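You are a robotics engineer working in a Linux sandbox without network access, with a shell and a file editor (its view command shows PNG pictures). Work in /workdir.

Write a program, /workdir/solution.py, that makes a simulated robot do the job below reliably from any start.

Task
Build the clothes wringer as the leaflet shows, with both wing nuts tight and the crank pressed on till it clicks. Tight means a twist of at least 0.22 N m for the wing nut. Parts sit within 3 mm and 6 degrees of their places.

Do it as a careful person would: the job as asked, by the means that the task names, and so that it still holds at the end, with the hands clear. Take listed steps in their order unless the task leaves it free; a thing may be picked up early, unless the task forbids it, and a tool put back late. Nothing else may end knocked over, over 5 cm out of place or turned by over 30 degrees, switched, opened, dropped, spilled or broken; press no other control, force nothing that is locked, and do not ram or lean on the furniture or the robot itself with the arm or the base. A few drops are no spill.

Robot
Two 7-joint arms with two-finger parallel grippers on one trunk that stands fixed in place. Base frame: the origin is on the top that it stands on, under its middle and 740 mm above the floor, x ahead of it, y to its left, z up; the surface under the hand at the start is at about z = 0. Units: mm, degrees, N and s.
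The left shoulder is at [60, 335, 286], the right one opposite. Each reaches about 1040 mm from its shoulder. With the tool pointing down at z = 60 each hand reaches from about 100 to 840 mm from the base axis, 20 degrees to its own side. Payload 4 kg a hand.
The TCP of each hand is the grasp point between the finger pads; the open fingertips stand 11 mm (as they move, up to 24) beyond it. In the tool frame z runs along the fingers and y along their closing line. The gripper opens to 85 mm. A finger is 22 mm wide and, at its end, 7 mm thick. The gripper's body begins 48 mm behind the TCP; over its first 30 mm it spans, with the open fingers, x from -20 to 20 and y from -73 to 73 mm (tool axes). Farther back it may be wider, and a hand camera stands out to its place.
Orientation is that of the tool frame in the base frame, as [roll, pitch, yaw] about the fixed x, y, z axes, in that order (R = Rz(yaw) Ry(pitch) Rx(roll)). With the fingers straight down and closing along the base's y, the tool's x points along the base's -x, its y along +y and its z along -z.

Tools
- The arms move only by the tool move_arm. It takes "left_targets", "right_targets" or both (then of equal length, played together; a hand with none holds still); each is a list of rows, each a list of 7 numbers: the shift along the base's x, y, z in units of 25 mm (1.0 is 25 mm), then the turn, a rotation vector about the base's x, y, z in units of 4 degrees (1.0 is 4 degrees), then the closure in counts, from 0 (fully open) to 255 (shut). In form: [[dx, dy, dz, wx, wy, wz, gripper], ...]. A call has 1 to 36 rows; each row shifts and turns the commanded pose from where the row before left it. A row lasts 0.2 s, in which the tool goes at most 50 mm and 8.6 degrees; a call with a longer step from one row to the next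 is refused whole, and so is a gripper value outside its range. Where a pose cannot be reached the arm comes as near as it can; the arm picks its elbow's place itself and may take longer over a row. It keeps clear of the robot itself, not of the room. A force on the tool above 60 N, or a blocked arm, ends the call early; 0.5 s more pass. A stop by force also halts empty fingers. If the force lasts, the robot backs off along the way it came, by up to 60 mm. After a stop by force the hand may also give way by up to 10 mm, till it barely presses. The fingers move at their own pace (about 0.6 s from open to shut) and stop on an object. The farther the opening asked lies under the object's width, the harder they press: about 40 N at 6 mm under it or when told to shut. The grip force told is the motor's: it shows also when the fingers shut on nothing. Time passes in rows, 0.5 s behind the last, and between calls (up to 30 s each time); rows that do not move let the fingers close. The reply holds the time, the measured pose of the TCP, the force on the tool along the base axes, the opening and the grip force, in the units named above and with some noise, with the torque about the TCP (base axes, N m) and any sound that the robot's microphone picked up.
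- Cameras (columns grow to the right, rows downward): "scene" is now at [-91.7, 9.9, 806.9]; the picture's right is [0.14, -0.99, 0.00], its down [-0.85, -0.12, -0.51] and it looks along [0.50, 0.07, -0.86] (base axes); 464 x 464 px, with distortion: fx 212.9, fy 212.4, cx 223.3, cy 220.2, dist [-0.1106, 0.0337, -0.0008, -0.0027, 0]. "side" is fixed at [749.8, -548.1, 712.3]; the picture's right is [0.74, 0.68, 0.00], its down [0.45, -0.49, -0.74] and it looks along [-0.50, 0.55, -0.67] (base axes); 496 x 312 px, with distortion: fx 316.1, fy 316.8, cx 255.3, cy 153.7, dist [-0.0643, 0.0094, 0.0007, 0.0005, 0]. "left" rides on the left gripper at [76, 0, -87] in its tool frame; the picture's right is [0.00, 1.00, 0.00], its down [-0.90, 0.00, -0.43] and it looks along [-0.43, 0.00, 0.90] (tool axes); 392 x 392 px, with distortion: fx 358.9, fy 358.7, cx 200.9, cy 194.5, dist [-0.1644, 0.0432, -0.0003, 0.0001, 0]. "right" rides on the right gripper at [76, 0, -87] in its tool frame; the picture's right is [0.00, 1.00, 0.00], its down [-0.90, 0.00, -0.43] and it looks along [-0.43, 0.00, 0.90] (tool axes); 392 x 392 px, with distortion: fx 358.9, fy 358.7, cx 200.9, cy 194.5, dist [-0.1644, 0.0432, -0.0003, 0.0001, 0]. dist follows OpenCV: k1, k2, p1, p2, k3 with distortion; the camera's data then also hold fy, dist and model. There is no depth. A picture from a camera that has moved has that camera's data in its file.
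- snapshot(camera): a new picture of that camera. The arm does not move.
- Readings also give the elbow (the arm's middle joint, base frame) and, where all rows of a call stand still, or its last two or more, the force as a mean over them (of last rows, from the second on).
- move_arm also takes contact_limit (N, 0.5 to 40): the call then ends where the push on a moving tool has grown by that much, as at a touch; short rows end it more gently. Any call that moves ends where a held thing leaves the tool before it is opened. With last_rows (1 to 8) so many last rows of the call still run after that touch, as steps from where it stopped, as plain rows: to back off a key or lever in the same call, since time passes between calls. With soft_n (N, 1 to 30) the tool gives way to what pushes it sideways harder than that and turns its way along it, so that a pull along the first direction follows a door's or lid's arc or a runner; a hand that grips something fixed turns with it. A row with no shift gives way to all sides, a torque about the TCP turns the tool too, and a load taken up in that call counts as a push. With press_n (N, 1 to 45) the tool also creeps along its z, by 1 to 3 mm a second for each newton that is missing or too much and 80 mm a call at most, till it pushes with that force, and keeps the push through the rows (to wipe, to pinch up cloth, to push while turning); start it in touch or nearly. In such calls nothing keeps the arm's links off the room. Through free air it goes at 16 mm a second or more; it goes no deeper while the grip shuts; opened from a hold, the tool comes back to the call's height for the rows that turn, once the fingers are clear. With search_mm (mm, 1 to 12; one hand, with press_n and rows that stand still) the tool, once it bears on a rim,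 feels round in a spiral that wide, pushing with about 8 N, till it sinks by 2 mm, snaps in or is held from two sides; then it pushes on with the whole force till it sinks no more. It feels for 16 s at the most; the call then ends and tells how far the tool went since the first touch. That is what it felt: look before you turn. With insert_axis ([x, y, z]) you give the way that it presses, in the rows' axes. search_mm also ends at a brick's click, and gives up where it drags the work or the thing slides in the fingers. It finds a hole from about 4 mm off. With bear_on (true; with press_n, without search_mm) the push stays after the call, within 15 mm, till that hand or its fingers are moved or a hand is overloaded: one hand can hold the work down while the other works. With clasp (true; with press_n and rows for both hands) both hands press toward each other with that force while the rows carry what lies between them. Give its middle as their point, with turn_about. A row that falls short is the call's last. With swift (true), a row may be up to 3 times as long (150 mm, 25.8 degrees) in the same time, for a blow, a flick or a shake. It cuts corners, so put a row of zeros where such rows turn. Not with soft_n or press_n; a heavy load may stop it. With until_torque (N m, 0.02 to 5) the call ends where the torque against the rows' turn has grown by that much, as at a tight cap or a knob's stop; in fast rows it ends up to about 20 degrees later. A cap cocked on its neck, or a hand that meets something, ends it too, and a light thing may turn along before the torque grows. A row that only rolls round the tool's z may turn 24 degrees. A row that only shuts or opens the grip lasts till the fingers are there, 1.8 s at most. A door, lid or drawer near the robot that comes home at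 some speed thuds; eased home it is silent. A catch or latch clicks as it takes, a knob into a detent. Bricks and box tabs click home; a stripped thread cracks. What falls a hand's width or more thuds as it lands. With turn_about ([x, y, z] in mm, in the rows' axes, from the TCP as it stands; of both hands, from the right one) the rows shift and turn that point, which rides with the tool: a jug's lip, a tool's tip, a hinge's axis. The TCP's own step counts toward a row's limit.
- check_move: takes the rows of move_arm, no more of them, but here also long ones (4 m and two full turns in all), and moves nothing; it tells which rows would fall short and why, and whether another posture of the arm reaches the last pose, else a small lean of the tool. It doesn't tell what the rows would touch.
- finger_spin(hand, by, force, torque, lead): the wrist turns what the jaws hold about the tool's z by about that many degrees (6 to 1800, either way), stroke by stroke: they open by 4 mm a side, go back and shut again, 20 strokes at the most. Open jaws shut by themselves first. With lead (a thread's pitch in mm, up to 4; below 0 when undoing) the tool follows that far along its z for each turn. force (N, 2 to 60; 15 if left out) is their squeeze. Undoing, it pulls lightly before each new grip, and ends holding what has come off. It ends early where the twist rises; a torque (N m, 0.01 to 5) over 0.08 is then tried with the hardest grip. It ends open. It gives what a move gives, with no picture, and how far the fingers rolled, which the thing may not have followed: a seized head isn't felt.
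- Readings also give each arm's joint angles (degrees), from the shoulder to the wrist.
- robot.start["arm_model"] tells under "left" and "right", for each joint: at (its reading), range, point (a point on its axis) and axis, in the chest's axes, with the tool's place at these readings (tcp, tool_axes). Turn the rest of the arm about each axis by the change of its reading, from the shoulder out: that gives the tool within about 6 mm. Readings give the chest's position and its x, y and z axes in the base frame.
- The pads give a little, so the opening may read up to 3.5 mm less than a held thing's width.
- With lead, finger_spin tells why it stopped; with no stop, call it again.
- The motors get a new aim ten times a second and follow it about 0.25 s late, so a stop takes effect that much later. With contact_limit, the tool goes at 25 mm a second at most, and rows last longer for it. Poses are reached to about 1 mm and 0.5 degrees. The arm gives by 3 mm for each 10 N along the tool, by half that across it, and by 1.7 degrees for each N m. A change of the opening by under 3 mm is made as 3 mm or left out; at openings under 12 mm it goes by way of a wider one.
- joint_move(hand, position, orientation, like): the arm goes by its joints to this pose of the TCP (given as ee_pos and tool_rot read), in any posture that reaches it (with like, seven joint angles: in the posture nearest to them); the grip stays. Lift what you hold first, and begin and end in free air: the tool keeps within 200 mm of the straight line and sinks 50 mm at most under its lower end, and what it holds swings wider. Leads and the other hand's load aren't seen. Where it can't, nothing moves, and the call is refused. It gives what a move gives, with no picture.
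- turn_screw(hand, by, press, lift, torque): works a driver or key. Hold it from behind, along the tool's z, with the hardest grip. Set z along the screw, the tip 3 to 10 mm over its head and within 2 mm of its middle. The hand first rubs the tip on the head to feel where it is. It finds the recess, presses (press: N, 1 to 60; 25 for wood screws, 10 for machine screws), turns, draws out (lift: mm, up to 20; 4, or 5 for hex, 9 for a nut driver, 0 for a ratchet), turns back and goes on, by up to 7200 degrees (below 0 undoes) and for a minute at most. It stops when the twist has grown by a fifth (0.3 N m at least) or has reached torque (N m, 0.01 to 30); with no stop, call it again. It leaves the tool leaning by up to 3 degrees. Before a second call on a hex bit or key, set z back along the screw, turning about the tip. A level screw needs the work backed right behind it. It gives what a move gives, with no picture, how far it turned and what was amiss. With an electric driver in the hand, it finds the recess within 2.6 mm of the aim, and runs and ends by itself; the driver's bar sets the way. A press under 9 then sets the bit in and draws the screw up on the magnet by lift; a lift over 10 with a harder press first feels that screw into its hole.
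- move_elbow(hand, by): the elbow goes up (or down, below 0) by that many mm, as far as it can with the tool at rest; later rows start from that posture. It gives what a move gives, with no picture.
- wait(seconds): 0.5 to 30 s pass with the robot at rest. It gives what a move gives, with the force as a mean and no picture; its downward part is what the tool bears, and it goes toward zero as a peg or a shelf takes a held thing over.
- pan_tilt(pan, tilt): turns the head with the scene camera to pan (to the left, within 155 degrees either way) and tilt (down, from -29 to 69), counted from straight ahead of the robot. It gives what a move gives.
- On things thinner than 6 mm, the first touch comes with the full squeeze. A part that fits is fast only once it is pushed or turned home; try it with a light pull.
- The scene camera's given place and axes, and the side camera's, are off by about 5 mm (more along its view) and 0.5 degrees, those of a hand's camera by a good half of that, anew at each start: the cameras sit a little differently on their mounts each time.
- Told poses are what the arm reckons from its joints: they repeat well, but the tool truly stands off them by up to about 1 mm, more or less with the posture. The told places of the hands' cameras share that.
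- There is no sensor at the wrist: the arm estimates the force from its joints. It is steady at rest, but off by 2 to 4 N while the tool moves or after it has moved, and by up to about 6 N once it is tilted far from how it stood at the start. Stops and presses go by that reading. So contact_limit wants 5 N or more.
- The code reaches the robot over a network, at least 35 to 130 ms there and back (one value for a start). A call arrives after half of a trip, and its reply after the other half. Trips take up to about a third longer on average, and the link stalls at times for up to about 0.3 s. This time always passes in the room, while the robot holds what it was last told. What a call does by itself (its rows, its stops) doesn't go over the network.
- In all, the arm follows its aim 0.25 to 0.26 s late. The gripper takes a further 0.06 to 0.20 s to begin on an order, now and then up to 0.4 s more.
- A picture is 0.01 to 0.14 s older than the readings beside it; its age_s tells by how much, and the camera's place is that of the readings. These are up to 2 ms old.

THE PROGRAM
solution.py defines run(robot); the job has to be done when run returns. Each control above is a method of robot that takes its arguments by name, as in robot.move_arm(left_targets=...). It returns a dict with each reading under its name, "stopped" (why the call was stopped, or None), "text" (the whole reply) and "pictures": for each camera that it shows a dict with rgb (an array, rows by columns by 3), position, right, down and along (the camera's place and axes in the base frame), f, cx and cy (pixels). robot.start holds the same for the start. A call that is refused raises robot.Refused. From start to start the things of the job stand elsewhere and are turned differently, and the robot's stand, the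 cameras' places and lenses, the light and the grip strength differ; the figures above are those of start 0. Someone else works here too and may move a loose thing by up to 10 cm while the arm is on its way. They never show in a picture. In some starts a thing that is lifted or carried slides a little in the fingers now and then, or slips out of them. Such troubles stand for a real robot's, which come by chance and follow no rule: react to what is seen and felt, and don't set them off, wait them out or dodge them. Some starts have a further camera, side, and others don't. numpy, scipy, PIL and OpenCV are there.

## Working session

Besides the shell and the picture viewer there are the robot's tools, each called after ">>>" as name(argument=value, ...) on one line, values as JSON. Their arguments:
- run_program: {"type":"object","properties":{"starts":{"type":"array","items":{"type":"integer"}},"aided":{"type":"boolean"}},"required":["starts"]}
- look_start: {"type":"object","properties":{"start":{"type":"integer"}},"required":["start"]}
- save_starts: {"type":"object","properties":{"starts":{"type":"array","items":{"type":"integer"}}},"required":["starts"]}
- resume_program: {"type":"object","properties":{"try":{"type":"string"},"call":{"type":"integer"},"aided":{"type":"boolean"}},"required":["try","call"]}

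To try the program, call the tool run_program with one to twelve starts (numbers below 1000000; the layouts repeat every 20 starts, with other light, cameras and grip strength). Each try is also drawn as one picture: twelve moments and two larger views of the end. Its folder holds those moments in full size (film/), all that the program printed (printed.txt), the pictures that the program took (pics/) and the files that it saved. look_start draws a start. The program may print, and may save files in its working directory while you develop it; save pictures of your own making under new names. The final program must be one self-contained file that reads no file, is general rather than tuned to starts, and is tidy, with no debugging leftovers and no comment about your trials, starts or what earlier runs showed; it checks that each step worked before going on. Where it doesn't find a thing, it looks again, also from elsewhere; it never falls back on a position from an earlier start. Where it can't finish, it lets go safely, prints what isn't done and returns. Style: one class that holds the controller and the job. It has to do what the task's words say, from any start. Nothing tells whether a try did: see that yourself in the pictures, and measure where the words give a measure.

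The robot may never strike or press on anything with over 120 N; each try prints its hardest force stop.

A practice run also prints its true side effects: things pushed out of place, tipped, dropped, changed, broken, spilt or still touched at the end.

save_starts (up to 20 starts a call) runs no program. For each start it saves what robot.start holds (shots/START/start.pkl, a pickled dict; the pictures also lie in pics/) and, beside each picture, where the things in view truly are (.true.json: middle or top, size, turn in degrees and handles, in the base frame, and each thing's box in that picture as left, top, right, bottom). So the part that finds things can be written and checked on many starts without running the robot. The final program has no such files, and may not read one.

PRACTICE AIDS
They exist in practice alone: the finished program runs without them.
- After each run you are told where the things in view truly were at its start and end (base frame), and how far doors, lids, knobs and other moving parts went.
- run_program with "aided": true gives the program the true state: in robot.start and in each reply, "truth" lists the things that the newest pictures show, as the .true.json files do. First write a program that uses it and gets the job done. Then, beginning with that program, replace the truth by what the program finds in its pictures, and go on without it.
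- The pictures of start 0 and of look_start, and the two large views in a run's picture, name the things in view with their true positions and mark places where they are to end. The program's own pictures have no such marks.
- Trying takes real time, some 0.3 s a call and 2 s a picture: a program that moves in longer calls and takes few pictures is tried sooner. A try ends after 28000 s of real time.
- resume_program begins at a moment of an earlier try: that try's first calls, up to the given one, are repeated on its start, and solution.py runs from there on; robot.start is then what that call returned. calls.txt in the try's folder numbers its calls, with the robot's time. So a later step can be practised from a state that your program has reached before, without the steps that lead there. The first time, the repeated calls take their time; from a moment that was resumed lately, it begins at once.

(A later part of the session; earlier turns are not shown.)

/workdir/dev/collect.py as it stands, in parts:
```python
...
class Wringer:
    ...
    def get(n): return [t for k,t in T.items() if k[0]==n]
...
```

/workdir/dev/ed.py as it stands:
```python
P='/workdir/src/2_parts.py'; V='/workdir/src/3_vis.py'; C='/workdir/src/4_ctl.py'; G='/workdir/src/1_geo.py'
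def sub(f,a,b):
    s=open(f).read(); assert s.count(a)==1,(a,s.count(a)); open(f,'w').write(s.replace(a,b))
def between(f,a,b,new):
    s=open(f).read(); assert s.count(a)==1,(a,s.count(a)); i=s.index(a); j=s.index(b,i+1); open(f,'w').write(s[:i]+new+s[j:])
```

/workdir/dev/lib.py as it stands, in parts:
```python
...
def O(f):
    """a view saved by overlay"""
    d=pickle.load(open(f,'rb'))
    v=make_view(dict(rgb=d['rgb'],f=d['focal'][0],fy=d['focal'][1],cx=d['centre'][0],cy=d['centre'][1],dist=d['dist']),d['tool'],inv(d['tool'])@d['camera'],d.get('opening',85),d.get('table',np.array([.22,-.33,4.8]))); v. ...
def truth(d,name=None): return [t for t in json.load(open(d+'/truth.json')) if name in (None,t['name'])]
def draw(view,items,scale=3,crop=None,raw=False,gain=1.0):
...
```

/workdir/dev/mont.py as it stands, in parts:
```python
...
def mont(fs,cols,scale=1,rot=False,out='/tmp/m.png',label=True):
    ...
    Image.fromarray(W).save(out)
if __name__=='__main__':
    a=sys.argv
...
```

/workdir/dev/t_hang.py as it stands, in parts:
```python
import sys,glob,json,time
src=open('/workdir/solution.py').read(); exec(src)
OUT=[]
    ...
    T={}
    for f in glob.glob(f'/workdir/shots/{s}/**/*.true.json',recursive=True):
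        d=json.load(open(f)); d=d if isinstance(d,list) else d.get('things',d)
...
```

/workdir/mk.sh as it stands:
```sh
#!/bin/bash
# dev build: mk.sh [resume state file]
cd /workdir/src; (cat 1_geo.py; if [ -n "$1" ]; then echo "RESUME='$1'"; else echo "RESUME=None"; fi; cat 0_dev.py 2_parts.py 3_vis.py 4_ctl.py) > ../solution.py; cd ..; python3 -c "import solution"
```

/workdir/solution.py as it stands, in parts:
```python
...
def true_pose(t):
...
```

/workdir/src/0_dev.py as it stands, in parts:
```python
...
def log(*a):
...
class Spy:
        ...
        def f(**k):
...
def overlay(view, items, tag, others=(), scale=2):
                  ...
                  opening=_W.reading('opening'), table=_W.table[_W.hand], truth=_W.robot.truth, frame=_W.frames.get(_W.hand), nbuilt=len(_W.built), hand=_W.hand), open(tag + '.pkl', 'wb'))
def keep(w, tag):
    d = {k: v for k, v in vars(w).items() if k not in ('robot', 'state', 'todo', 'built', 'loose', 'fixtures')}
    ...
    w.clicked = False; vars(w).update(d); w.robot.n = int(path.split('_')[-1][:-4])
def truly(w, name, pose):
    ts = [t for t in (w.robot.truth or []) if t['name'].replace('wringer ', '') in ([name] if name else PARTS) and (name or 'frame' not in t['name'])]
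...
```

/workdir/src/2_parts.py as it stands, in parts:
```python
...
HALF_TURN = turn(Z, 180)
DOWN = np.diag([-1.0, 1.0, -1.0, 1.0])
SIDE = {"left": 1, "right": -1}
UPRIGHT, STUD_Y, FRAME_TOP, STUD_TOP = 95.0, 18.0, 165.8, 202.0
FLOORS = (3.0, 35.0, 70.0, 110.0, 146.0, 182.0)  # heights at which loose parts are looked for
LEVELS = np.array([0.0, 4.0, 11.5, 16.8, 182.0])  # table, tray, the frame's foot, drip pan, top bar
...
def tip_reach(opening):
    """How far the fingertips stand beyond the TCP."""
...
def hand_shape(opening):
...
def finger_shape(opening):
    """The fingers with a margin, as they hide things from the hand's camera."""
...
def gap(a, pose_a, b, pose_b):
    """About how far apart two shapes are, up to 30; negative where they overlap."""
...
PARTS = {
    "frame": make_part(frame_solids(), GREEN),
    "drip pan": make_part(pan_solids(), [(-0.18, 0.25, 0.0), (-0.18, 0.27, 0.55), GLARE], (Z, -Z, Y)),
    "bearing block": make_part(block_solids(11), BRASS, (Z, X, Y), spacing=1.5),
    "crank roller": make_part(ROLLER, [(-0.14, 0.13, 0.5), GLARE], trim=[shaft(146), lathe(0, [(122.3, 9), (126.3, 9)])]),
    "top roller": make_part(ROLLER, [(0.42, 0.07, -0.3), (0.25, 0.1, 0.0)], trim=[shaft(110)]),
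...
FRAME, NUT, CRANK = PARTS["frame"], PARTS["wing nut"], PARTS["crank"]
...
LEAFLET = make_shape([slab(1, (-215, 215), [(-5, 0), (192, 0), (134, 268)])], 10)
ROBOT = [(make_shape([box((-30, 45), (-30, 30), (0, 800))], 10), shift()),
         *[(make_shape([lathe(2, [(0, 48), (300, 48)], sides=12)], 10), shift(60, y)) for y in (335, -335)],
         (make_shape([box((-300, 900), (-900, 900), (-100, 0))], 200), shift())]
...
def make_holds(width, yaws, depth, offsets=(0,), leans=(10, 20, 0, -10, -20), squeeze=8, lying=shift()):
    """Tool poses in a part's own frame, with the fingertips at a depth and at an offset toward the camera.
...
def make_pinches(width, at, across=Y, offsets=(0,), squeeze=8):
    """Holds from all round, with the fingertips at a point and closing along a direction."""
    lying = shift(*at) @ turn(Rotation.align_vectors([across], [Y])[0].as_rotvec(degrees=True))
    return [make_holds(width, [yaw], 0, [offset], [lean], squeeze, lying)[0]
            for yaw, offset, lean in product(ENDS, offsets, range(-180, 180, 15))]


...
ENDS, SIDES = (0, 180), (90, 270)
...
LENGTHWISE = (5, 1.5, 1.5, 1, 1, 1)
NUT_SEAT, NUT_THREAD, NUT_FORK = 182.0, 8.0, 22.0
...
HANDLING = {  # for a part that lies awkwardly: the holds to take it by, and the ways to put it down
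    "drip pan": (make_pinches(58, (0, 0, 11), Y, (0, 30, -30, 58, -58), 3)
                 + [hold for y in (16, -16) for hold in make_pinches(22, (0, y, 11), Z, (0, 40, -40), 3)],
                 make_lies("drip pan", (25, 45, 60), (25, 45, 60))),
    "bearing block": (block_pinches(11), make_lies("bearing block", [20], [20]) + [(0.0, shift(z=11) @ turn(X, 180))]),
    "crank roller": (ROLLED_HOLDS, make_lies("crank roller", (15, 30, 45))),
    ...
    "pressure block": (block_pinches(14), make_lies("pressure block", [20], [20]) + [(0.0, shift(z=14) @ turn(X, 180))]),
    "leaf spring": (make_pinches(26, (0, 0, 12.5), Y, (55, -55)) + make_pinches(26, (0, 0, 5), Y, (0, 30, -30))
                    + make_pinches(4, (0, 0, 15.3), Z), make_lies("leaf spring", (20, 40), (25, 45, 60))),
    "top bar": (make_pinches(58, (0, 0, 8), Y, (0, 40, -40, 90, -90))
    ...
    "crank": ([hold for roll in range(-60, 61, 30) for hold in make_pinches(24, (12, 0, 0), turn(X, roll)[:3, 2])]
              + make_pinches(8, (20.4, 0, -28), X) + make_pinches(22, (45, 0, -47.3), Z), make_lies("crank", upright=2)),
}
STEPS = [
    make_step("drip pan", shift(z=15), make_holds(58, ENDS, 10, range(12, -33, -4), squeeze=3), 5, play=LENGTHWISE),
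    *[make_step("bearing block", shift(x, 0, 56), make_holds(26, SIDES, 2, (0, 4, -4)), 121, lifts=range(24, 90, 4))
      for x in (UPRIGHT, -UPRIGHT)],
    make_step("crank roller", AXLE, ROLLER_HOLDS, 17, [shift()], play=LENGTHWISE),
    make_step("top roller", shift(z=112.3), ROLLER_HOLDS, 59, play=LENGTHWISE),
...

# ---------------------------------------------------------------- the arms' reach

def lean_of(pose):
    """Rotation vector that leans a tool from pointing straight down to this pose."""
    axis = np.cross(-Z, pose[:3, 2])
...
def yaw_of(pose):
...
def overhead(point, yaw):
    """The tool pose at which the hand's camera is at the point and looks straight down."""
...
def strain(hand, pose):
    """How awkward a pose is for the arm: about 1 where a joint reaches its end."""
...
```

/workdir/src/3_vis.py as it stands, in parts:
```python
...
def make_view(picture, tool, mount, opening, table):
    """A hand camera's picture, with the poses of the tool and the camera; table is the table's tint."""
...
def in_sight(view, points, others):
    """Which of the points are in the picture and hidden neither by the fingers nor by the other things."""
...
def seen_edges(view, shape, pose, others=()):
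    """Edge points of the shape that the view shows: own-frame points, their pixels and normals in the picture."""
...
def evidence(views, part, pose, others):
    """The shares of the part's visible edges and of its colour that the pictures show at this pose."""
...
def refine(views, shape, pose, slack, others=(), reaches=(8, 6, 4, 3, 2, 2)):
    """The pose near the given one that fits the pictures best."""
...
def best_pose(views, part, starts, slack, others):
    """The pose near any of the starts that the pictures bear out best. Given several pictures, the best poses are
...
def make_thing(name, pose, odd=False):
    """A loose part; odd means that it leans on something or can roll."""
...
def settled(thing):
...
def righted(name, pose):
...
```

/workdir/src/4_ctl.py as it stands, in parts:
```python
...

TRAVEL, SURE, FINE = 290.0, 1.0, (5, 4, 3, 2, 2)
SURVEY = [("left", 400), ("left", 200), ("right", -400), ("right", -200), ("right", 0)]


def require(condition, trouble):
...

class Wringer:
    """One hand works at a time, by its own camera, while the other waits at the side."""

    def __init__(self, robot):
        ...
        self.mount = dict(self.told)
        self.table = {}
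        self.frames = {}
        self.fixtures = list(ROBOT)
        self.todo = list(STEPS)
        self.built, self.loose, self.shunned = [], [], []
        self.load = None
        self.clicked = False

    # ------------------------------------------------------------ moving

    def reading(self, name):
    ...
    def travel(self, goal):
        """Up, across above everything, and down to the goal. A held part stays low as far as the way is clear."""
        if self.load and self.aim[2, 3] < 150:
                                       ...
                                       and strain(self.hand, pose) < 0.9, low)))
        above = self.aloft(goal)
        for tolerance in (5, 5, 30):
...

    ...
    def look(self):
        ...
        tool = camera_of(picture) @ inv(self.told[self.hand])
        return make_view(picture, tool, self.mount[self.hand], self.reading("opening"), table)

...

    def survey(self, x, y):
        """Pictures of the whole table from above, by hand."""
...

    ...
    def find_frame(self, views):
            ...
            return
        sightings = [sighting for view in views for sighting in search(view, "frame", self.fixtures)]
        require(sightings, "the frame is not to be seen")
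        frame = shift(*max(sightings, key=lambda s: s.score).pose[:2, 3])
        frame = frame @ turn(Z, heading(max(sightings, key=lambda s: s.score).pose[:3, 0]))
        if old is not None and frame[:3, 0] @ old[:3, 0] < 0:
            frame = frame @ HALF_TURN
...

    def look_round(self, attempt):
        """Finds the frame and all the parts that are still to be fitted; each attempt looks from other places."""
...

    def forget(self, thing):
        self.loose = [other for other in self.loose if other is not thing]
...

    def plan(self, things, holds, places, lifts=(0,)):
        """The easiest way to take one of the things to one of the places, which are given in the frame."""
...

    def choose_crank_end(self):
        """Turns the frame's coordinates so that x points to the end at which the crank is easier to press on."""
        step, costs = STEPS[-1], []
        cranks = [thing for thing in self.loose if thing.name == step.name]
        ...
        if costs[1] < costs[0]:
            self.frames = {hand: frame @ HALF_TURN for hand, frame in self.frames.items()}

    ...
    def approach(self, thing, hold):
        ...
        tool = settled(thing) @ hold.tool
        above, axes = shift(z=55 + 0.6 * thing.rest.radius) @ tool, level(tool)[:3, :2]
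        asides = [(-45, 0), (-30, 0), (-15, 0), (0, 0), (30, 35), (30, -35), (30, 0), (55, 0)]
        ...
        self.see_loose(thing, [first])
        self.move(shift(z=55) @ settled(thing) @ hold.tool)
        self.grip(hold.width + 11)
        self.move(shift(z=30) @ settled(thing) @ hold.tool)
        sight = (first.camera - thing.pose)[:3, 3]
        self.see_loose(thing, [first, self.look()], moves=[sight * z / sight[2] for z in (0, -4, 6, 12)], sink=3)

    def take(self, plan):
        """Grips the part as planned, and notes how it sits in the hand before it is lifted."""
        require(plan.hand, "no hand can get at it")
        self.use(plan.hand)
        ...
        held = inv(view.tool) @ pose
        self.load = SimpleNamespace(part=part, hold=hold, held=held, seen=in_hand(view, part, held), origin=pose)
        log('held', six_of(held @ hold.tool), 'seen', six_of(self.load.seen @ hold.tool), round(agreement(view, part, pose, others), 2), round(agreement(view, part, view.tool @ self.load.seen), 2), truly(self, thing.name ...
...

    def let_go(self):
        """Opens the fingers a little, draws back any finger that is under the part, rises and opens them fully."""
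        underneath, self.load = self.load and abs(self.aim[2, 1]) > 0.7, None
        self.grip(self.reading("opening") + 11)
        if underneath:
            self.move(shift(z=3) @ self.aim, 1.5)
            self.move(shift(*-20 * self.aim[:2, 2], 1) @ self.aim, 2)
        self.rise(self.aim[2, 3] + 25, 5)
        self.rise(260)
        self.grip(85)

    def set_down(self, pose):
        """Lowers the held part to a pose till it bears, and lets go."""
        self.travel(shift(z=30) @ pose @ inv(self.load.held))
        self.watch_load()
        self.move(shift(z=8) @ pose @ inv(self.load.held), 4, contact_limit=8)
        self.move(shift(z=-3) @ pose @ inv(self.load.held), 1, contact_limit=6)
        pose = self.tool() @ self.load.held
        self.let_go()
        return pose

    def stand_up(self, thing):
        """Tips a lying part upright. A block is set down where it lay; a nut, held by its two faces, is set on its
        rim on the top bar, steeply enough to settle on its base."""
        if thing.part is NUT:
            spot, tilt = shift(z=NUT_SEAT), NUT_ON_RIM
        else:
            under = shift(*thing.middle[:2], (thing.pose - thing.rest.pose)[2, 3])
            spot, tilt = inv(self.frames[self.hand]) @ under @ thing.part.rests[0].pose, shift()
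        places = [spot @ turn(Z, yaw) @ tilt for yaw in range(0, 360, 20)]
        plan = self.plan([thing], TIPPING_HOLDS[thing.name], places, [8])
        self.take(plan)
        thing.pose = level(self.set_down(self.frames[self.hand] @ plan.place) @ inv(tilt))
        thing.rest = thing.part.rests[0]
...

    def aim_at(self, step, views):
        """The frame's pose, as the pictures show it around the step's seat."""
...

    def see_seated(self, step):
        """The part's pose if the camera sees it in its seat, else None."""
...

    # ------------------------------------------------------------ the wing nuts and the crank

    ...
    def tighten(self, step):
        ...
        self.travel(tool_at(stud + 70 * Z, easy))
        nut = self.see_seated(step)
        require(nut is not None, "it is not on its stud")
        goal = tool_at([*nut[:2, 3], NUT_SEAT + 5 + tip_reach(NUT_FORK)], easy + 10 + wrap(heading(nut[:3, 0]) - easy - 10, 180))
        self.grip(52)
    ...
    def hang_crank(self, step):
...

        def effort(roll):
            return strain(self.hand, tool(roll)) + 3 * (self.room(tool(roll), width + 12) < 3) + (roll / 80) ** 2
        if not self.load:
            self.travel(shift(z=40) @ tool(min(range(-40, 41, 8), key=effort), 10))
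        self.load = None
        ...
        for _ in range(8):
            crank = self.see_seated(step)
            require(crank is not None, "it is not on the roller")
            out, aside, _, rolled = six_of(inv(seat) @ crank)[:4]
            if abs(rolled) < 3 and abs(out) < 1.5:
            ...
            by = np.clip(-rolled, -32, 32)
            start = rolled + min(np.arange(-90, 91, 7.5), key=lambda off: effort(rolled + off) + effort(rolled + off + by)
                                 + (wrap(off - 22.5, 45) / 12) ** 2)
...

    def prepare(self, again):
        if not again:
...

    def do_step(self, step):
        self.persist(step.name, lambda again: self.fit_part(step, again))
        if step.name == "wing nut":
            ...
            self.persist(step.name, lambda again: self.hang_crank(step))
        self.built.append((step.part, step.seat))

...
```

```bash
cd /workdir; cat > /tmp/e2.py <<'E'
exec(open('/workdir/dev/ed.py').read())
sub(P,'''    return [make_holds(width, [yaw], 0, [offset], [lean], squeeze, lying)[0]
            for yaw, offset, lean in product(ENDS, offsets, range(-180, 180, 15))]''',
'''    return [hold for lean in range(-180, 180, 15) for hold in make_holds(width, ENDS, 0, offsets, [lean], squeeze, lying)]''')
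sub(P,'''make_pinches(26, (0, 0, 12.5), Y, (55, -55)) + make_pinches(26, (0, 0, 5), Y, (0, 30, -30))
                    + make_pinches(4''','''[hold for z in (5, 12.5) for hold in make_pinches(26, (0, 0, z), Y, (0, 30, -30, 60, -60))]
                    + make_pinches(4''')
sub(P,'''

# ---------------------------------------------------------------- the arms' reach
''','''

@cache
def firm_holds(name):
    """Those of a part's HANDLING holds in which both pads bear on it and the rest of the hand is clear of it."""
    def firm(hold):
        x, y, z = apply(inv(hold.tool), PARTS[name].point).T
        between = y[(abs(x) < 10) & (abs(z - tip_reach(hold.width) + 18) < 15)]
        return (len(between) and min(between.max(), -between.min()) > hold.width / 2 - 2.5
                and gap(hand_shape(hold.width + 11), hold.tool, PARTS[name], shift()) > 2.5)

    return list(filter(firm, HANDLING[name][0]))


# ---------------------------------------------------------------- the arms' reach
''')
s=open(P).read()+'''

def effort(hand, pose):
    """How awkward it is to come down to a pose, and to work at its lean."""
    if pose[2, 2] > -0.3:
        return 10.0
    raised = shift(z=max(TRAVEL - pose[2, 3], 0)) @ pose
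    return strain(hand, pose) + 0.15 * min(strain(hand, raised), 3) + 0.6 * (1 + pose[2, 2])


def backed(tool, distance):
    """The tool moved up, as far as that slides its pads along what is between them."""
    way = Z - tool[2, 1] * tool[:3, 1]
    return shift(*distance * way / norm(way)) @ tool
'''
open(P,'w').write(s)
sub(P,'SIDE = {"left": 1, "right": -1}\n','SIDE = {"left": 1, "right": -1}\nTRAVEL = 290.0\n')
sub(C,'TRAVEL, SURE, FINE = 290.0, 1.0, (5, 4, 3, 2, 2)','SURE, LIKELY, FINE = 1.0, 0.55, (5, 4, 3, 2, 2)')
sub(C,'''        self.table = {}
        self.frames = {}
''','''        self.table, self.latest, self.frames, self.berths = {}, {}, {}, {}
''')
sub(C,'self.built, self.loose, self.shunned = [], [], []','self.built, self.loose, self.shunned, self.blanks = [], [], [], []')
between(C,'''        """Up, across above everything, and down''','''        above = self.aloft(goal)''','''        """Up, across above everything, and down to the goal; straight there where that is short and clear.
        A held part stays low as far as the way is clear."""
        def clear(pose):
            return self.room(pose, self.reading("opening")) > 18 and strain(self.hand, pose) < 0.9

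        straight = self.route(goal, 25)
        if self.load and self.aim[2, 3] < 150:
            self.follow(list(takewhile(clear, self.route(shift(z=self.aim[2, 3] - goal[2, 3]) @ goal, 20))))
        elif not self.load and len(straight) < 10 and min(self.aim[2, 3], goal[2, 3]) > 90 and all(map(clear, straight)):
            if self.move(goal) and norm(six_of(inv(goal) @ self.aim)) < 5:
                return
''')
between(C,'''        return make_view(picture, tool''','    def survey(','''        self.latest[self.hand] = make_view(picture, tool, self.mount[self.hand], self.reading("opening"), table)
        return self.latest[self.hand]

    def observe(self, part, pose):
        """Three pictures of a part at about this pose: from above and aslant from two sides."""
        middle, others = apply(pose, part.core.mean(0)), self.assembly() + self.fixtures
        points = apply(pose, part.point[::len(part.point) // 80])
        axes = (turn(Z, 25 * self.attempt) @ level(pose))[:3, :3]

        def cost(tool):
            return strain(self.hand, tool) + tool[2, 3] / 300 + norm(six_of(inv(self.aim) @ tool)[3:]) / 250

        def flaws(tool):
            view = SimpleNamespace(**{**vars(self.latest[self.hand]), "camera": tool @ self.mount[self.hand],
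                                      "blockers": [(finger_shape(85), tool)]})
            return 3 * (self.room(tool, 85) < 20) + 4 * (1 - in_sight(view, points, others).mean())

        views = []
        for slants in ([0 * X], [24 * X, -24 * X], [24 * Y, -24 * Y]):
            tools = [shift(*middle) @ turn(axes @ slant) @ overhead((160 + 1.5 * part.radius + extra) * Z, yaw)
                     for slant, extra, yaw in product(slants, (0, 70, 140), range(0, 360, 30))]
            self.travel(cheapest(tools, cost, flaws)[1])
            views.append(self.look())
        return views

''')
sub(C,'''class Wringer:''','''def cheapest(options, cost, surcharge, limit=np.inf):
    """The least total under the limit and its option; the surcharge is worked out only where it can matter."""
    best = limit, None
    for price, option in sorted(((cost(option), option) for option in options), key=lambda entry: entry[0]):
        if price < best[0] and price + surcharge(option) < best[0]:
            best = price + surcharge(option), option
    return best


class Wringer:''')
sub(C,'''        self.clicked = False

    # ---''','''        self.clicked = False
        self.attempt = 0

    # ---''')
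sub(C,'search(view, "frame", self.fixtures)]','search(view, "frame", self.fixtures, FLOORS[0])]')
sub(C,'''        frame = shift(*max(sightings, key=lambda s: s.score).pose[:2, 3])
        frame = frame @ turn(Z, heading(max(sightings, key=lambda s: s.score).pose[:3, 0]))
''','''        frame = level(max(sightings, key=lambda sighting: sighting.score).pose)
        frame[2, 3] = 0
''')
between(C,'    def look_round(','    def forget(','''    def look_round(self):
        """Finds the frame and all the parts that are still to be fitted; each attempt looks from other places.
        Clear sightings count first, then what was seen before, then mere likenesses at any height."""
        views = self.survey(*SURVEY_SHIFTS[max(self.attempt - 1, 0) % len(SURVEY_SHIFTS)])
        everything = views["left"] + views["right"]
        self.fixtures = ROBOT + (find_leaflet(everything) or self.fixtures[len(ROBOT):])
        self.find_frame(everything)
        for hand in SIDE:
            for view in views[hand]:
                view.camera = view.tool @ self.mount[hand]
        wanted, earlier, self.loose = [step.name for step in self.todo], self.loose, []

        def sightings(floors, least):
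            found = [thing for name, view, floor in product(set(wanted), everything, floors)
                     for thing in search(view, name, self.assembly() + self.fixtures, floor)
                     if thing.score > least and floor in self.floors_at(thing.middle)]
            return sorted(found, key=lambda thing: -thing.score + 0.3 * sum(
                name == thing.name and norm(middle - thing.middle) < 30 for name, middle in self.blanks))

        def admit(things):
            for new in things:
                if new.name in wanted and all(norm(new.middle - old.middle) > 18 and (
                        new.name != old.name or gap(new.part, new.pose, old.part, old.pose) > -4) for old in self.loose):
                    wanted.remove(new.name)
                    self.loose.append(new)
                    self.berths.setdefault(new.name, shift(*new.pose[:2, 3], LEVELS[1]) @ turn(Z, heading(new.pose[:3, 0])))
                    log('found', new.name, new.pose[:3, 3], round(heading(new.pose[:3, 0])), new.pose[2, :3], round(getattr(new, 'score', 0), 2))  #DEV

        admit(sightings(FLOORS[:1], SURE))
        log('unsure', wanted, [(t['name'], t['centre'], t['yaw'], t['tilt']) for t in self.robot.seen.values() if t['name'].replace('wringer ', '') in wanted])  #DEV
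        admit(earlier)
        admit(sightings(FLOORS, LIKELY))
        for v in everything: overlay(v, [(t.part, t.pose) for t in self.loose], f'o{self.robot.n:03d}_survey{[id(e) for e in everything].index(id(v))}')  #DEV

    def floors_at(self, point):
        """The heights at which a loose part may lie there."""
        x, y = abs(apply(inv(self.frames[self.hand]), point)[:2])
        return FLOORS if x < 150 and y < 80 else FLOORS[:2]

    def inspect(self, thing):
        """The loose part as near pictures show it; it takes the place of what was known of it."""
        self.use("left" if thing.middle[1] > 0 else "right")
        views = self.observe(thing.part, thing.pose)
        self.forget(thing)
        others = self.assembly() + self.fixtures
        found = locate(views, thing.name, others, self.floors_at(thing.middle), thing.middle)
        log('inspect', thing.name, *((found.pose[:3, 3], round(heading(found.pose[:3, 0])), found.pose[2, :3], found.odd, found.shown, truly(self, thing.name, found.pose)) if found else ['NONE', truly(self, thing.name, thing.pose)]))  #DEV
        overlays(views, thing.name, (found or thing).pose, 'inspect', thing.middle)  #DEV
        if not found:
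            self.blanks.append((thing.name, thing.middle))
            raise RuntimeError("it is not where it seemed to be")
        return self.note(found)

    def note(self, thing):
        """Enters a loose part, in place of any of its kind that was thought to lie there."""
        self.loose = [thing] + [old for old in self.loose if old.name != thing.name
                                or norm(old.middle - thing.middle) > thing.part.radius]
        return thing

''')
sub(C,'''("right", -200), ("right", 0)]
''','''("right", -200), ("right", 0)]
SURVEY_SHIFTS = [(330, 0), (250, 60), (430, -60), (330, 120), (500, 0)]
''')
between(C,'    def plan(','    def choose_crank_end(','''    def plan(self, things, holds, places, lifts=(0,), limit=3.3):
        """The easiest way to take one of the things to one of the places, which are (cost, pose in the frame)."""
        @cache
        def taking(i, h):
            tool, width = things[i].pose @ holds[h].tool, holds[h].width + 11
            return 3 * np.exp(-min(self.room(backed(tool, up), width, things[i]) + up / 20 for up in (0, 30, 70)) / 2)

        @cache
        def putting(p, h):
            for lift in lifts:
                room = self.room(self.frames[self.hand] @ shift(z=lift) @ places[p][1] @ holds[h].tool,
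                                 holds[h].width + 3, things[0])
                if room > 3:
                    break
            return 3 * np.exp(-room / 2) + (lift - lifts[0]) / 60, lift

        def surcharge(option):
            _, _, h, i, p = option
            return taking(i, h) + (putting(p, h)[0] if taking(i, h) < limit else 0)

        options = []
        for hand, (h, hold), (i, thing) in product(SIDE, enumerate(holds), enumerate(things)):
            tool = thing.pose @ hold.tool
            cost = hold.cost + effort(hand, tool) + 0.05 * (hand != self.hand)
            if cost < limit and taking(i, h) < limit:
                cost += 0.5 * sum(norm(six_of(inv(tool) @ failed)) < 12 for failed in self.shunned)
                options += [(cost + price + effort(hand, self.frames[hand] @ place @ hold.tool), hand, h, i, p)
                            for p, (price, place) in enumerate(places)]
        cost, option = cheapest(options, lambda option: option[0], surcharge, limit)
        if not option:
            log('plan', things[0].name, 'None', len(options))  #DEV
            return None
        _, hand, h, i, p = option
        log('plan', things[0].name, round(cost, 2), hand, round(taking(i, h), 2), putting(p, h), places[p][0], 'lean', lean_of(things[i].pose @ holds[h].tool), lean_of(self.frames[hand] @ places[p][1] @ holds[h].tool), 'w', holds[h].width, round(yaw_of(things[i].pose @ holds[h].tool)), round(yaw_of(self.frames[hand] @ places[p][1] @ holds[h].tool)))  #DEV
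        return SimpleNamespace(cost=cost, hand=hand, hold=holds[h], thing=things[i], place=places[p][1], lift=putting(p, h)[1])

    def plan_step(self, step, things, end=shift()):
        return self.plan(things, step.holds, [(0, end @ step.seat @ way) for way in step.turns], step.lifts)

    def open_places(self, name, skip=None):
        """Where a part can be put down, as (cost, pose in the frame): a nut on the top bar, another small part
        where a large flat one lay, a large one where it lay itself."""
        part, frame = PARTS[name], self.frames[self.hand]
        if part is NUT:
            spots = [shift(z=NUT_SEAT) @ turn(Z, yaw) for yaw in range(0, 360, 20)]
        elif part.radius < 60:
            spots = [inv(frame) @ self.berths[flat] @ shift(x) @ turn(Z, yaw) for flat in ("drip pan", "top bar")
                     for x in (-30, 30) for yaw in range(0, 360, 30) if flat in self.berths]
        else:
            spots = [inv(frame) @ self.berths[name] @ turn(Z, yaw) for yaw in ENDS]
        places = [(cost, spot @ shift(*-apply(lie, part.corners).mean(0)[:2] * (part is CRANK)) @ lie)
                  for spot in spots for cost, lie in HANDLING[name][1]]
        return [(cost, place) for cost, place in places
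                if all(gap(part, frame @ place, t.part, t.pose) > 4 for t in self.loose if t is not skip)]

''')
between(C,'''        step, costs = STEPS[-1], []''','''            self.frames = {hand: frame @ HALF''','''        cranks = [thing for thing in self.loose if thing.part is CRANK]
        require(cranks, "the crank is not to be seen")
        kept, turned = (self.plan_step(STEPS[-1], cranks, end) for end in (shift(), HALF_TURN))
        if turned and (not kept or turned.cost < kept.cost):
''')
sub(C,'''above, axes = shift(z=55 + 0.6 * thing.rest.radius) @ tool, level(tool)[:3, :2]''','''above, axes = backed(tool, 55 + 0.6 * thing.part.radius), level(tool)[:3, :2]''')
sub(C,'''self.move(shift(z=55) @ settled(thing) @ hold.tool)''','''self.move(backed(settled(thing) @ hold.tool, 55))''')
sub(C,'''self.move(shift(z=30) @ settled(thing) @ hold.tool)''','''self.move(backed(settled(thing) @ hold.tool, 30))''')
sub(C,'''moves=[sight * z / sight[2] for z in (0, -4, 6, 12)], sink=3)''','''moves=[sight * z / sight[2] for z in (0, -4, 4)], sink=3)''')
sub(C,'require(plan.hand, "no hand','require(plan, "no hand')
sub(C,'''        self.load = SimpleNamespace(part=part, hold=hold, held=held, seen=in_hand(view, part, held), origin=pose)''',
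'''        self.load = SimpleNamespace(name=thing.name, part=part, held=held, seen=in_hand(view, part, held))''')
between(C,'    def let_go(','    def aim_at(','''    def let_go(self):
        """Opens the fingers a little, draws back any finger that is under the part, rises and opens them fully."""
        underneath, self.load = self.load and abs(self.aim[2, 1]) > 0.55, None
        self.grip(self.reading("opening") + 11)
        if underneath:
            self.move(shift(z=3) @ self.aim, 1.5)
            self.move(shift(*-20 * self.aim[:2, 2], 1) @ self.aim, 2)
        self.move(shift(z=25) @ self.aim if underneath else backed(self.aim, 25), 5)
        self.rise(260)
        self.grip(85)

    def put_aside(self):
        """Lowers the held part onto an open place, as near upright as the hold allows, and lets go."""
        load, frame = self.load, self.frames[self.hand]

        def tool(place, lift=0):
            return shift(z=lift) @ frame @ place @ inv(load.held)

        def crowding(option):
            return 3 * np.exp(-self.room(tool(option[1], 8), self.reading("opening") + 11) / 2)

        places = self.open_places(load.name)
        require(places, "there is no room to put it down")
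        _, (_, place) = cheapest(places, lambda option: option[0] + effort(self.hand, tool(option[1])), crowding)
        log('aside', six_of(frame @ place), lean_of(tool(place)))  #DEV
        self.travel(tool(place, 30))
        self.watch_load()
        self.move(tool(place, 8), 4, contact_limit=8)
        self.move(tool(place, -4), 1, contact_limit=6)
        self.let_go()
        return self.note(make_thing(load.name, frame @ place))

''')
between(C,'    def see_seated(','    # ------------------------------------------------------------ the wing nuts','''    def see_at_seat(self, step, views):
        """The part's pose if the pictures show it at or near its seat, and how far from the seat that is."""
        frame, others = self.frames[self.hand], self.assembly()
        if len(views) > 1:
            frame = refine(views, FRAME, frame, [0.8, 0.8, 0.5, 0.03, 0.03, 0.15], others[1:], FINE)
        seats = np.array([frame @ step.seat @ way for way in step.ways])
        pose = best_pose(views, step.part, seats, step.play, others)
        shown, off = evidence(views, step.part, pose, others), norm((pose - seats)[:, :3, 3]).min()
        log('SEATED', step.name, len(views), all(shown > step.proof), round(off, 1), six_of(inv(frame @ step.seat) @ pose), shown, truly(self, step.name, pose))  #DEV
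        overlays(views, step.name, pose, 'seated', (frame @ step.seat)[:3, 3])  #DEV
        return (pose if all(shown > step.proof) else None), off

    def see_seated(self, step, trouble):
        """The pose of a fitted part, from where the hand is."""
        pose, off = self.see_at_seat(step, [self.look()])
        require(pose is not None and off < 5, trouble)
        return pose

    def seated(self, step):
        """Whether the part is seen in its seat; one that is only near it counts as loose."""
        pose, off = self.see_at_seat(step, self.observe(step.part, self.frames[self.hand] @ step.seat))
        if pose is None:
            return False
        thing = self.note(make_thing(step.name, pose, odd=True))
        if off < (2.4 if step.play is LENGTHWISE else 4):
            self.forget(thing)
            return True
        return False

''')
sub(C,'''        nut = self.see_seated(step)
        require(nut is not None, "it is not on its stud")
''','''        nut = self.see_seated(step, "it is not on its stud")
''')
sub(C,'''            crank = self.see_seated(step)
            require(crank is not None, "it is not on the roller")
''','''            crank = self.see_seated(step, "it is not on the roller")
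''')
sub(C,'''        def effort(roll):''','''        def cost(roll):''')
sub(C,'key=effort), 10))','key=cost), 10))')
sub(C,'effort(rolled + off) + effort(rolled + off + by)','cost(rolled + off) + cost(rolled + off + by)')
between(C,'    def prepare(','    def do_step(','''    def prepare(self):
        if not self.attempt:
            self.use("left")
            self.look_round()
        self.choose_crank_end()

    def fetch(self, step):
        """Takes the step's part in a hold that it can be fitted with, laying it out afresh where it lies awkwardly."""
        things = [thing for thing in self.loose if thing.name == step.name]
        require(things, "it is not to be seen")
        plan = self.plan_step(step, things) if len(things) > 1 else None
        thing = plan.thing if plan else things[0]
        for _ in range(4):
            thing = self.inspect(thing)
            plan = self.plan_step(step, [thing])
            if plan:
                self.take(plan)
                return plan
            self.take(self.plan([thing], firm_holds(step.name), self.open_places(step.name, thing), [8], limit=6))
            thing = self.put_aside()
        raise RuntimeError("it does not lie so that it can be fitted")

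    def fit_part(self, step):
        if self.attempt and self.seated(step):
            return
        self.insert(step, self.fetch(step))
        if step.part is CRANK:
            return self.press_crank()
        self.let_go()
        require(self.seated(step), "it does not sit in its place")

    def recover(self):
        """Puts down what the hand holds, and brings the hand up clear."""
        if self.load and self.gripping():
            self.put_aside()
        else:
            self.let_go()

    def persist(self, name, action, *arguments):
        """Does something; where that fails, looks round and has another go, with the same hand to begin."""
        for self.attempt in range(8):
            try:
                if self.attempt:
                    hand = self.hand
                    self.recover()
                    self.look_round()
                    self.use(hand)
                return action(*arguments)
            except (RuntimeError, self.robot.Refused) as trouble:
                print(f"{name}: {trouble}")
                log('TROUBLE', name, trouble)  #DEV
        raise RuntimeError(name)

''')
between(C,'''        self.persist(step.name, lambda again: self.fit_part''','''        self.built.append''','''        self.persist(step.name, self.fit_part, step)
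        if step.part is NUT:
            keep(self, 'nut on')  #DEV
            self.persist(step.name, self.tighten, step)
        if step.part is CRANK:
            self.persist(step.name, self.hang_crank, step)
''')
D='/workdir/src/0_dev.py'
between(D,'def keep(','def truly(','''def overlays(views, name, pose, tag, near):
    tag = f'o{_W.robot.n:03d}_{tag}'; ims = []
    for view in views:
        im = cv2.resize(view.rgb.clip(0, 255).astype(np.uint8), None, fx=1.5, fy=1.5, interpolation=cv2.INTER_CUBIC)
        for q in seen_edges(view, PARTS[name], pose, _W.assembly())[1]: im[tuple(np.round((q[::-1] + 0.5) * 1.5 - 0.5).astype(int))] = (255, 0, 255)
        ims.append(im[::-1, ::-1, ::-1])
    cv2.imwrite(tag + '.jpg', np.hstack(ims))
    _pk.dump(dict(views=[dict(rgb=v.rgb.astype(np.uint8), tool=v.tool, camera=v.camera, focal=v.focal, centre=v.centre, dist=v.dist, opening=_W.reading('opening'), table=_W.table[_W.hand], poses=[]) for v in views],
                  name=name, pose=pose, near=near, truth=_W.robot.truth, frame=_W.frames[_W.hand], nbuilt=len(_W.built), fixtures=[p for _, p in _W.fixtures[len(ROBOT):]]), open(tag + '.mv', 'wb'))
def keep(w, tag):
    d = {k: v for k, v in vars(w).items() if k not in ('robot', 'state', 'todo', 'built', 'loose', 'fixtures', 'latest')}
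    d['done'] = len(w.built); d['leaflet'] = [p for _, p in w.fixtures[len(ROBOT):]]
    d['latest'] = {h: SimpleNamespace(rgb=np.zeros(v.rgb.shape, np.uint8), focal=v.focal, centre=v.centre, dist=v.dist) for h, v in w.latest.items()}
    d['loose'] = [(t.name, t.pose, t.odd) for t in w.loose]
    _pk.dump(d, open(f'state_{w.robot.n}.pkl', 'wb')); log('==== KEEP', tag, w.robot.n)
def restore(w, path):
    d = _pk.load(open(path, 'rb')); n = d.pop('done')
    w.todo = STEPS[n:]; w.built = [(s.part, s.seat) for s in STEPS[:n]]; w.fixtures = ROBOT + [(LEAFLET, p) for p in d.pop('leaflet')]
    w.loose = [make_thing(*t) for t in d.pop('loose')]
    w.clicked = False; vars(w).update(d); w.robot.n = int(path.split('_')[-1][:-4])
''')
E
python3 /tmp/e2.py; ./mk.sh; grep -n "self.load.hold\|origin\|ON_BAR\|ON_TABLE\|TIPPING\|tipped\|can_roll\|colour_share\|vantages\|rest.radius" src/[1-4]*.py
cat > dev/t_loc0.py <<'E'
exec(open('/workdir/dev/lib.py').read())
for n in HANDLING:
    t=time.time(); print(n,len(firm_holds(n)),sorted({h.width for h in firm_holds(n)}),round(time.time()-t,1))
E
python3 dev/t_loc0.py
```

```text
src/1_geo.py:35:    """The pose shifted and turned about its own origin, along the base's axes."""
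src/3_vis.py:247:    steps = np.linspace(-1, 1, 5 if rest.radius < 60 else 9) * (2 + 0.15 * rest.radius)
src/3_vis.py:249:    yaws = np.linspace(0, 360, int(24 + 0.4 * rest.radius) // 2 * 2, endpoint=False)
src/3_vis.py:256:            for i in peaks[np.argsort(-best[peaks])][:5] for along in ((0,) if rest.radius < 60 else (0, -8, 8))]
drip pan 296 [22, 58] 0.2
bearing block 144 [22, 26] 0.1
crank roller 420 [40] 0.8
top roller 420 [40] 0.7
pressure block 144 [26, 28] 0.1
leaf spring 296 [4, 26] 0.2
top bar 252 [16, 58] 0.2
wing nut 78 [12, 18, 40] 0.1
crank 124 [22, 24] 0.4
```

```bash
cd /workdir; cat > /tmp/e3.py <<'E'
exec(open('/workdir/dev/ed.py').read())
sub(C,'''        if price < best[0] and price + surcharge(option) < best[0]:
            best = price + surcharge(option), option
''','''        if price < best[0]:
            best = min(best, (price + surcharge(option), option), key=lambda entry: entry[0])
''')
sub(C,'len(straight) < 10 and min(self.aim[2, 3], goal[2, 3]) > 90 and all(map(clear, straight)):','len(straight) < 10 and 90 < min(self.aim[2, 3], goal[2, 3]) < 285 and all(map(clear, straight)):')
sub(P,'''              + make_pinches(8, (20.4, 0, -28), X) + make_pinches(22,''','''              + make_pinches(22,''')
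L='/workdir/dev/lib.py'
sub(L,'''    d=pickle.load(open(f,'rb'))
    v=make_view(dict(rgb''','''    d=pickle.load(open(f,'rb')) if isinstance(f,str) else f
    v=make_view(dict(rgb''')
E
python3 /tmp/e3.py; ./mk.sh
cat > dev/t_loc0.py <<'E'
exec(open('/workdir/dev/lib.py').read())
cases=[('030_start43',1,'crank roller',(256,415,50)),('030_start53',1,'crank roller',(302,334,44)),('030_start51',2,'top bar',(179,-61,33)),('030_start55',3,'drip pan',(255,1,27)),('030_start41',1,'bearing block',(238,183,17)),('030_start52',1,'crank roller',(312,441,24)),('030_start52',0,'drip pan',(330,292,14))]
ims=[]
for run,k,name,c in cases:
    ns=sorted({f.split('/')[-1].split('_')[0] for f in glob.glob(f'/workdir/runs/{run}/o*_survey0.pkl')},key=lambda s:int(s[1:]))
    vs=[O(f) for n in ns[k:k+3] for f in glob.glob(f'/workdir/runs/{run}/{n}_survey?.pkl')]
    d=pickle.load(open(vs[0].name,'rb')); c=np.array(c,float)
    vs=sorted(vs,key=lambda v:-in_sight(v,c+np.random.default_rng(0).uniform(-1,1,(100,3))*[60,60,0],()).mean())[:3]
    oth=[(FRAME,d['frame'])]+ROBOT
    t=time.time(); th=locate(vs,name,oth,FLOORS[:2],c)
    print(run,name,c,th and (th.pose[:3,3],round(heading(th.pose[:3,0])),th.pose[2,:3],th.odd,th.shown),round(time.time()-t,1),flush=True)
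    if th: ims.append(draw(vs[0],[(th.part,th.pose)],2,crop=440))
mont(ims,4,0.8)
E
python3 dev/t_loc0.py
```

```text
030_start43 crank roller [256. 415.  50.] (array([242.34, 425.43,  48.06]), -44, array([0.23, 0.  , 0.97]), np.True_, array([0.79, 0.94])) 8.0
030_start53 crank roller [302. 334.  44.] (array([302.31, 350.57,  47.43]), -86, array([-0.22,  0.01,  0.98]), np.True_, array([0.7 , 0.95])) 7.9
030_start51 top bar [179. -61.  33.] (array([177.26, -59.59,  24.51]), -105, array([ 0.06, -0.18,  0.98]), np.True_, array([0.84, 0.69])) 11.8
030_start55 drip pan [255.   1.  27.] (array([253.86,   3.01,  35.07]), 112, array([-0.15, -0.  , -0.99]), np.True_, array([0.76, 0.88])) 12.5
030_start41 bearing block [238. 183.  17.] (array([243.57, 186.72,  12.67]), 121, array([0.05, 0.17, 0.98]), np.True_, array([0.65, 0.65])) 7.1
030_start52 crank roller [312. 441.  24.] (array([311.71, 439.72,  24.67]), 0, array([-0.  , -0.01,  1.  ]), False, array([0.85, 0.93])) 8.6
030_start52 drip pan [330. 292.  14.] (array([329.45, 292.15,  21.79]), 0, array([-0.  , -0.03, -1.  ]), np.True_, array([0.66, 0.56])) 10.5
```

```bash
cd /workdir; cat > dev/t_plan.py <<'E'
import sys,glob,json,time
src=open('/workdir/solution.py').read(); exec(src)
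OUT=[]
def log(*a): OUT.append(a)
def world(s):
    T={}
    for f in glob.glob(f'/workdir/shots/{s}/**/*.true.json',recursive=True):
        d=json.load(open(f)); d=d if isinstance(d,list) else d.get('things',d)
        for t in d: T[t['name'],tuple(t['centre'])]=t
    w=Wringer.__new__(Wringer); w.hand='left'; w.load=None; w.built=[]; w.loose=[]; w.shunned=[]; w.fixtures=list(ROBOT); w.berths={}
    for t in T.values():
        n=t['name'].replace('wringer ','')
        if n=='frame': w.frames={h:true_pose(t) for h in SIDE}
        elif n=='leaflet': w.fixtures.append((LEAFLET,shift(t['centre'][0]-96,t['centre'][1])))
        elif n in PARTS: w.loose.append(make_thing(n,true_pose(t))); w.berths[n]=shift(*true_pose(t)[:2,3],4)@turn(Z,heading(true_pose(t)[:3,0]))
    return w
def chain(w,st,thing):
    """plans till it can be fitted"""
    out=[]
    for k in range(4):
        p=w.plan_step(st,[thing])
        if p: out.append(f"{p.hand[0]}{p.cost:.1f}"); w.hand=p.hand; break
        p=w.plan([thing],firm_holds(st.name),w.open_places(st.name,thing),[8],limit=6)
        if not p: out.append('NONE'); break
        P=w.frames['left']@p.place
        out.append(f"[{p.hand[0]}{p.cost:.1f} w{p.hold.width} {norm(lean_of(thing.pose@p.hold.tool)):.0f}>{norm(lean_of(P@p.hold.tool)):.0f} up{P[2,2]:.1f}]")
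        w.loose=[t for t in w.loose if t is not thing]
        if P[2,2]>0.4 and st.name!='crank': P=level(P); P=shift(z=(182 if st.part is NUT else 4)-apply(P,st.part.corners)[:,2].min())@P
        thing=make_thing(st.name,righted(st.name,P)); w.loose.append(thing)
    w.loose=[t for t in w.loose if t is not thing]
    return ''.join(out)
if __name__=='__main__':
  mode=sys.argv[1]
  for s in map(int,sys.argv[2:]):
    w=world(s); rng=np.random.default_rng(s)
    t0=time.time(); w.choose_crank_end(); line=[]
    for st in STEPS:
        thing=[t for t in w.loose if t.name==st.name][0]
        if mode=='odd':
            w.forget(thing); F=w.frames['left']
            for _ in range(200):
                k=rng.integers(len(st.part.rests)); u=rng.random()
                P=shift(*(u*thing.pose[:2,3]+(1-u)*F[:2,3]+rng.normal(0,50,2)))@turn(Z,rng.uniform(0,360))@st.part.rests[k].pose
                P=shift(z=11.5 if gap(st.part,P,*w.assembly()[0])<0 else 0)@P
                if all(gap(st.part,P,*o)>-0.5 for o in w.assembly()+w.fixtures+[(t.part,t.pose) for t in w.loose]) and abs(apply(inv(F),P[:3,3])[1])>30: break
            thing=make_thing(st.name,P); w.loose.append(thing); tag=f"{k}@{apply(inv(F),P[:3,3])[:2].round().astype(int)}"
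        else: tag=''
        line.append(f"{st.name[:5]}{tag} "+chain(w,st,thing)); w.built.append((st.part,st.seat))
    print(s,' | '.join(line),f'{time.time()-t0:.0f}s',flush=True)
E
(python3 dev/t_plan.py plain 0 3 5 12 16 19 > /tmp/a.txt 2>&1 &  python3 dev/t_plan.py odd 1 3 5 12 > /tmp/b.txt 2>&1; wait); cat /tmp/a.txt /tmp/b.txt
```

```text
0 drip  l0.7 | beari l0.8 | beari l0.8 | crank l0.9 | top r l0.7 | press l0.5 | press l0.4 | leaf  l0.4 | top b r0.6 | wing  r0.3 | wing  r0.1 | crank l1.2 8s
3 drip  l0.7 | beari l0.9 | beari l0.7 | crank l0.6 | top r l0.6 | press l0.4 | press l0.5 | leaf  l0.4 | top b r0.6 | wing  r0.2 | wing  [r0.7 w40 30>60 up1.0]r0.1 | crank l0.7 8s
5 drip  l0.9 | beari l0.8 | beari l0.6 | crank l0.5 | top r l0.6 | press l0.4 | press l0.5 | leaf  l0.2 | top b r0.7 | wing  r0.3 | wing  [r0.5 w40 30>60 up1.0]l0.2 | crank l0.6 8s
12 drip  l0.7 | beari l0.7 | beari l0.8 | crank l0.6 | top r l0.6 | press l0.5 | press l0.6 | leaf  r0.5 | top b r0.5 | wing  r0.1 | wing  [r0.6 w40 30>60 up1.0]l0.2 | crank l0.6 8s
16 drip  r0.4 | beari r1.1 | beari r1.0 | crank l0.8 | top r l0.5 | press r0.6 | press r0.4 | leaf  r0.3 | top b r0.3 | wing  r0.1 | wing  [r0.7 w40 30>60 up1.0]r0.1 | crank l0.9 7s
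19 drip  r0.5 | beari l1.1 | beari l0.8 | crank l0.8 | top r l0.6 | press r0.6 | press r0.4 | leaf  r0.3 | top b r0.3 | wing  r0.1 | wing  [r0.8 w40 15>38 up0.8]r0.1 | crank l0.7 9s
1 drip 0@[145 157] [r1.5 w58 0>25 up0.9]l1.0 | beari0@[-186   43] l0.9 | beari2@[-119   51] l2.1 | crank0@[132  55] [l0.6 w40 25>25 up1.0]l0.6 | top r0@[239  48] r1.0 | press1@[-149  166] [r0.7 w26 45>45 up-1.0]l1.1 | press2@[-217   31] [l0.8 w26 15>55 up0.9]l0.6 | leaf 2@[-271  112] [l0.8 w4 0>50 up0.8]l0.2 | top b0@[-317  107] l0.3 | wing 2@[189  73] [r1.7 w12 1>55 up0.8]l0.1 | wing 3@[28 96] NONE | crank0@[56 77] [r0.2 w22 6>6 up0.1][r0.2 w22 20>20 up0.1]l1.6 19s
3 drip 0@[200  91] r0.4 | beari1@[ 0 45] NONE | beari2@[-55  32] [r0.8 w26 15>55 up0.9]r0.8 | crank0@[ 88 113] l1.0 | top r0@[255 150] r0.6 | press1@[-138  -30] [l0.8 w26 30>60 up-1.0]l0.6 | press0@[-184   68] l0.4 | leaf 2@[-106   70] [l1.8 w4 30>56 up0.8]l0.4 | top b2@[-325   45] [l1.0 w16 15>47 up0.7]r0.6 | wing 0@[ 72 124] r0.3 | wing 2@[-12 123] [r0.9 w12 1>55 up0.8]r0.1 | crank1@[-19 151] [r0.1 w22 6>6 up0.1]l1.2 11s
5 drip 2@[200  75] [l0.9 w22 15>47 up0.7]l0.9 | beari2@[-147   85] [r0.6 w26 30>60 up1.0]r1.6 | beari0@[-230  119] l0.7 | crank0@[111  80] r2.3 | top r0@[127 138] r0.2 | press2@[-147   62] [r0.6 w26 30>60 up-1.0]r0.8 | press1@[-169   53] [l0.6 w26 30>60 up-1.0]l0.7 | leaf 0@[-162   31] l0.6 | top b0@[-264   67] l0.3 | wing 1@[128 138] [r1.1 w12 1>55 up0.8]l0.1 | wing 2@[ 15 151] [r1.0 w12 1>55 up0.8]l0.1 | crank1@[23 75] [r0.5 w22 10>10 up0.1]l1.1 12s
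12 drip 0@[-3 98] l0.2 | beari2@[10 91] r3.0 | beari0@[ 7 75] l1.4 | crank0@[ 28 -96] l0.5 | top r0@[  47 -223] l0.6 | press0@[18 89] l2.5 | press1@[-24  62] [l0.7 w26 30>60 up1.0]l0.5 | leaf 0@[ -11 -109] l0.1 | top b1@[144 276] [r2.2 w58 15>15 up-1.0][r2.1 w58 15>15 up-1.0][r2.1 w58 15>15 up-1.0][r2.1 w58 15>15 up-1.0] | wing 0@[139  44] [l0.3 w18 30>30 up1.0]l0.1 | wing 3@[249 -33] [r1.9 w12 36>55 up0.8]l0.2 | crank1@[216  68] r1.2 11s
```

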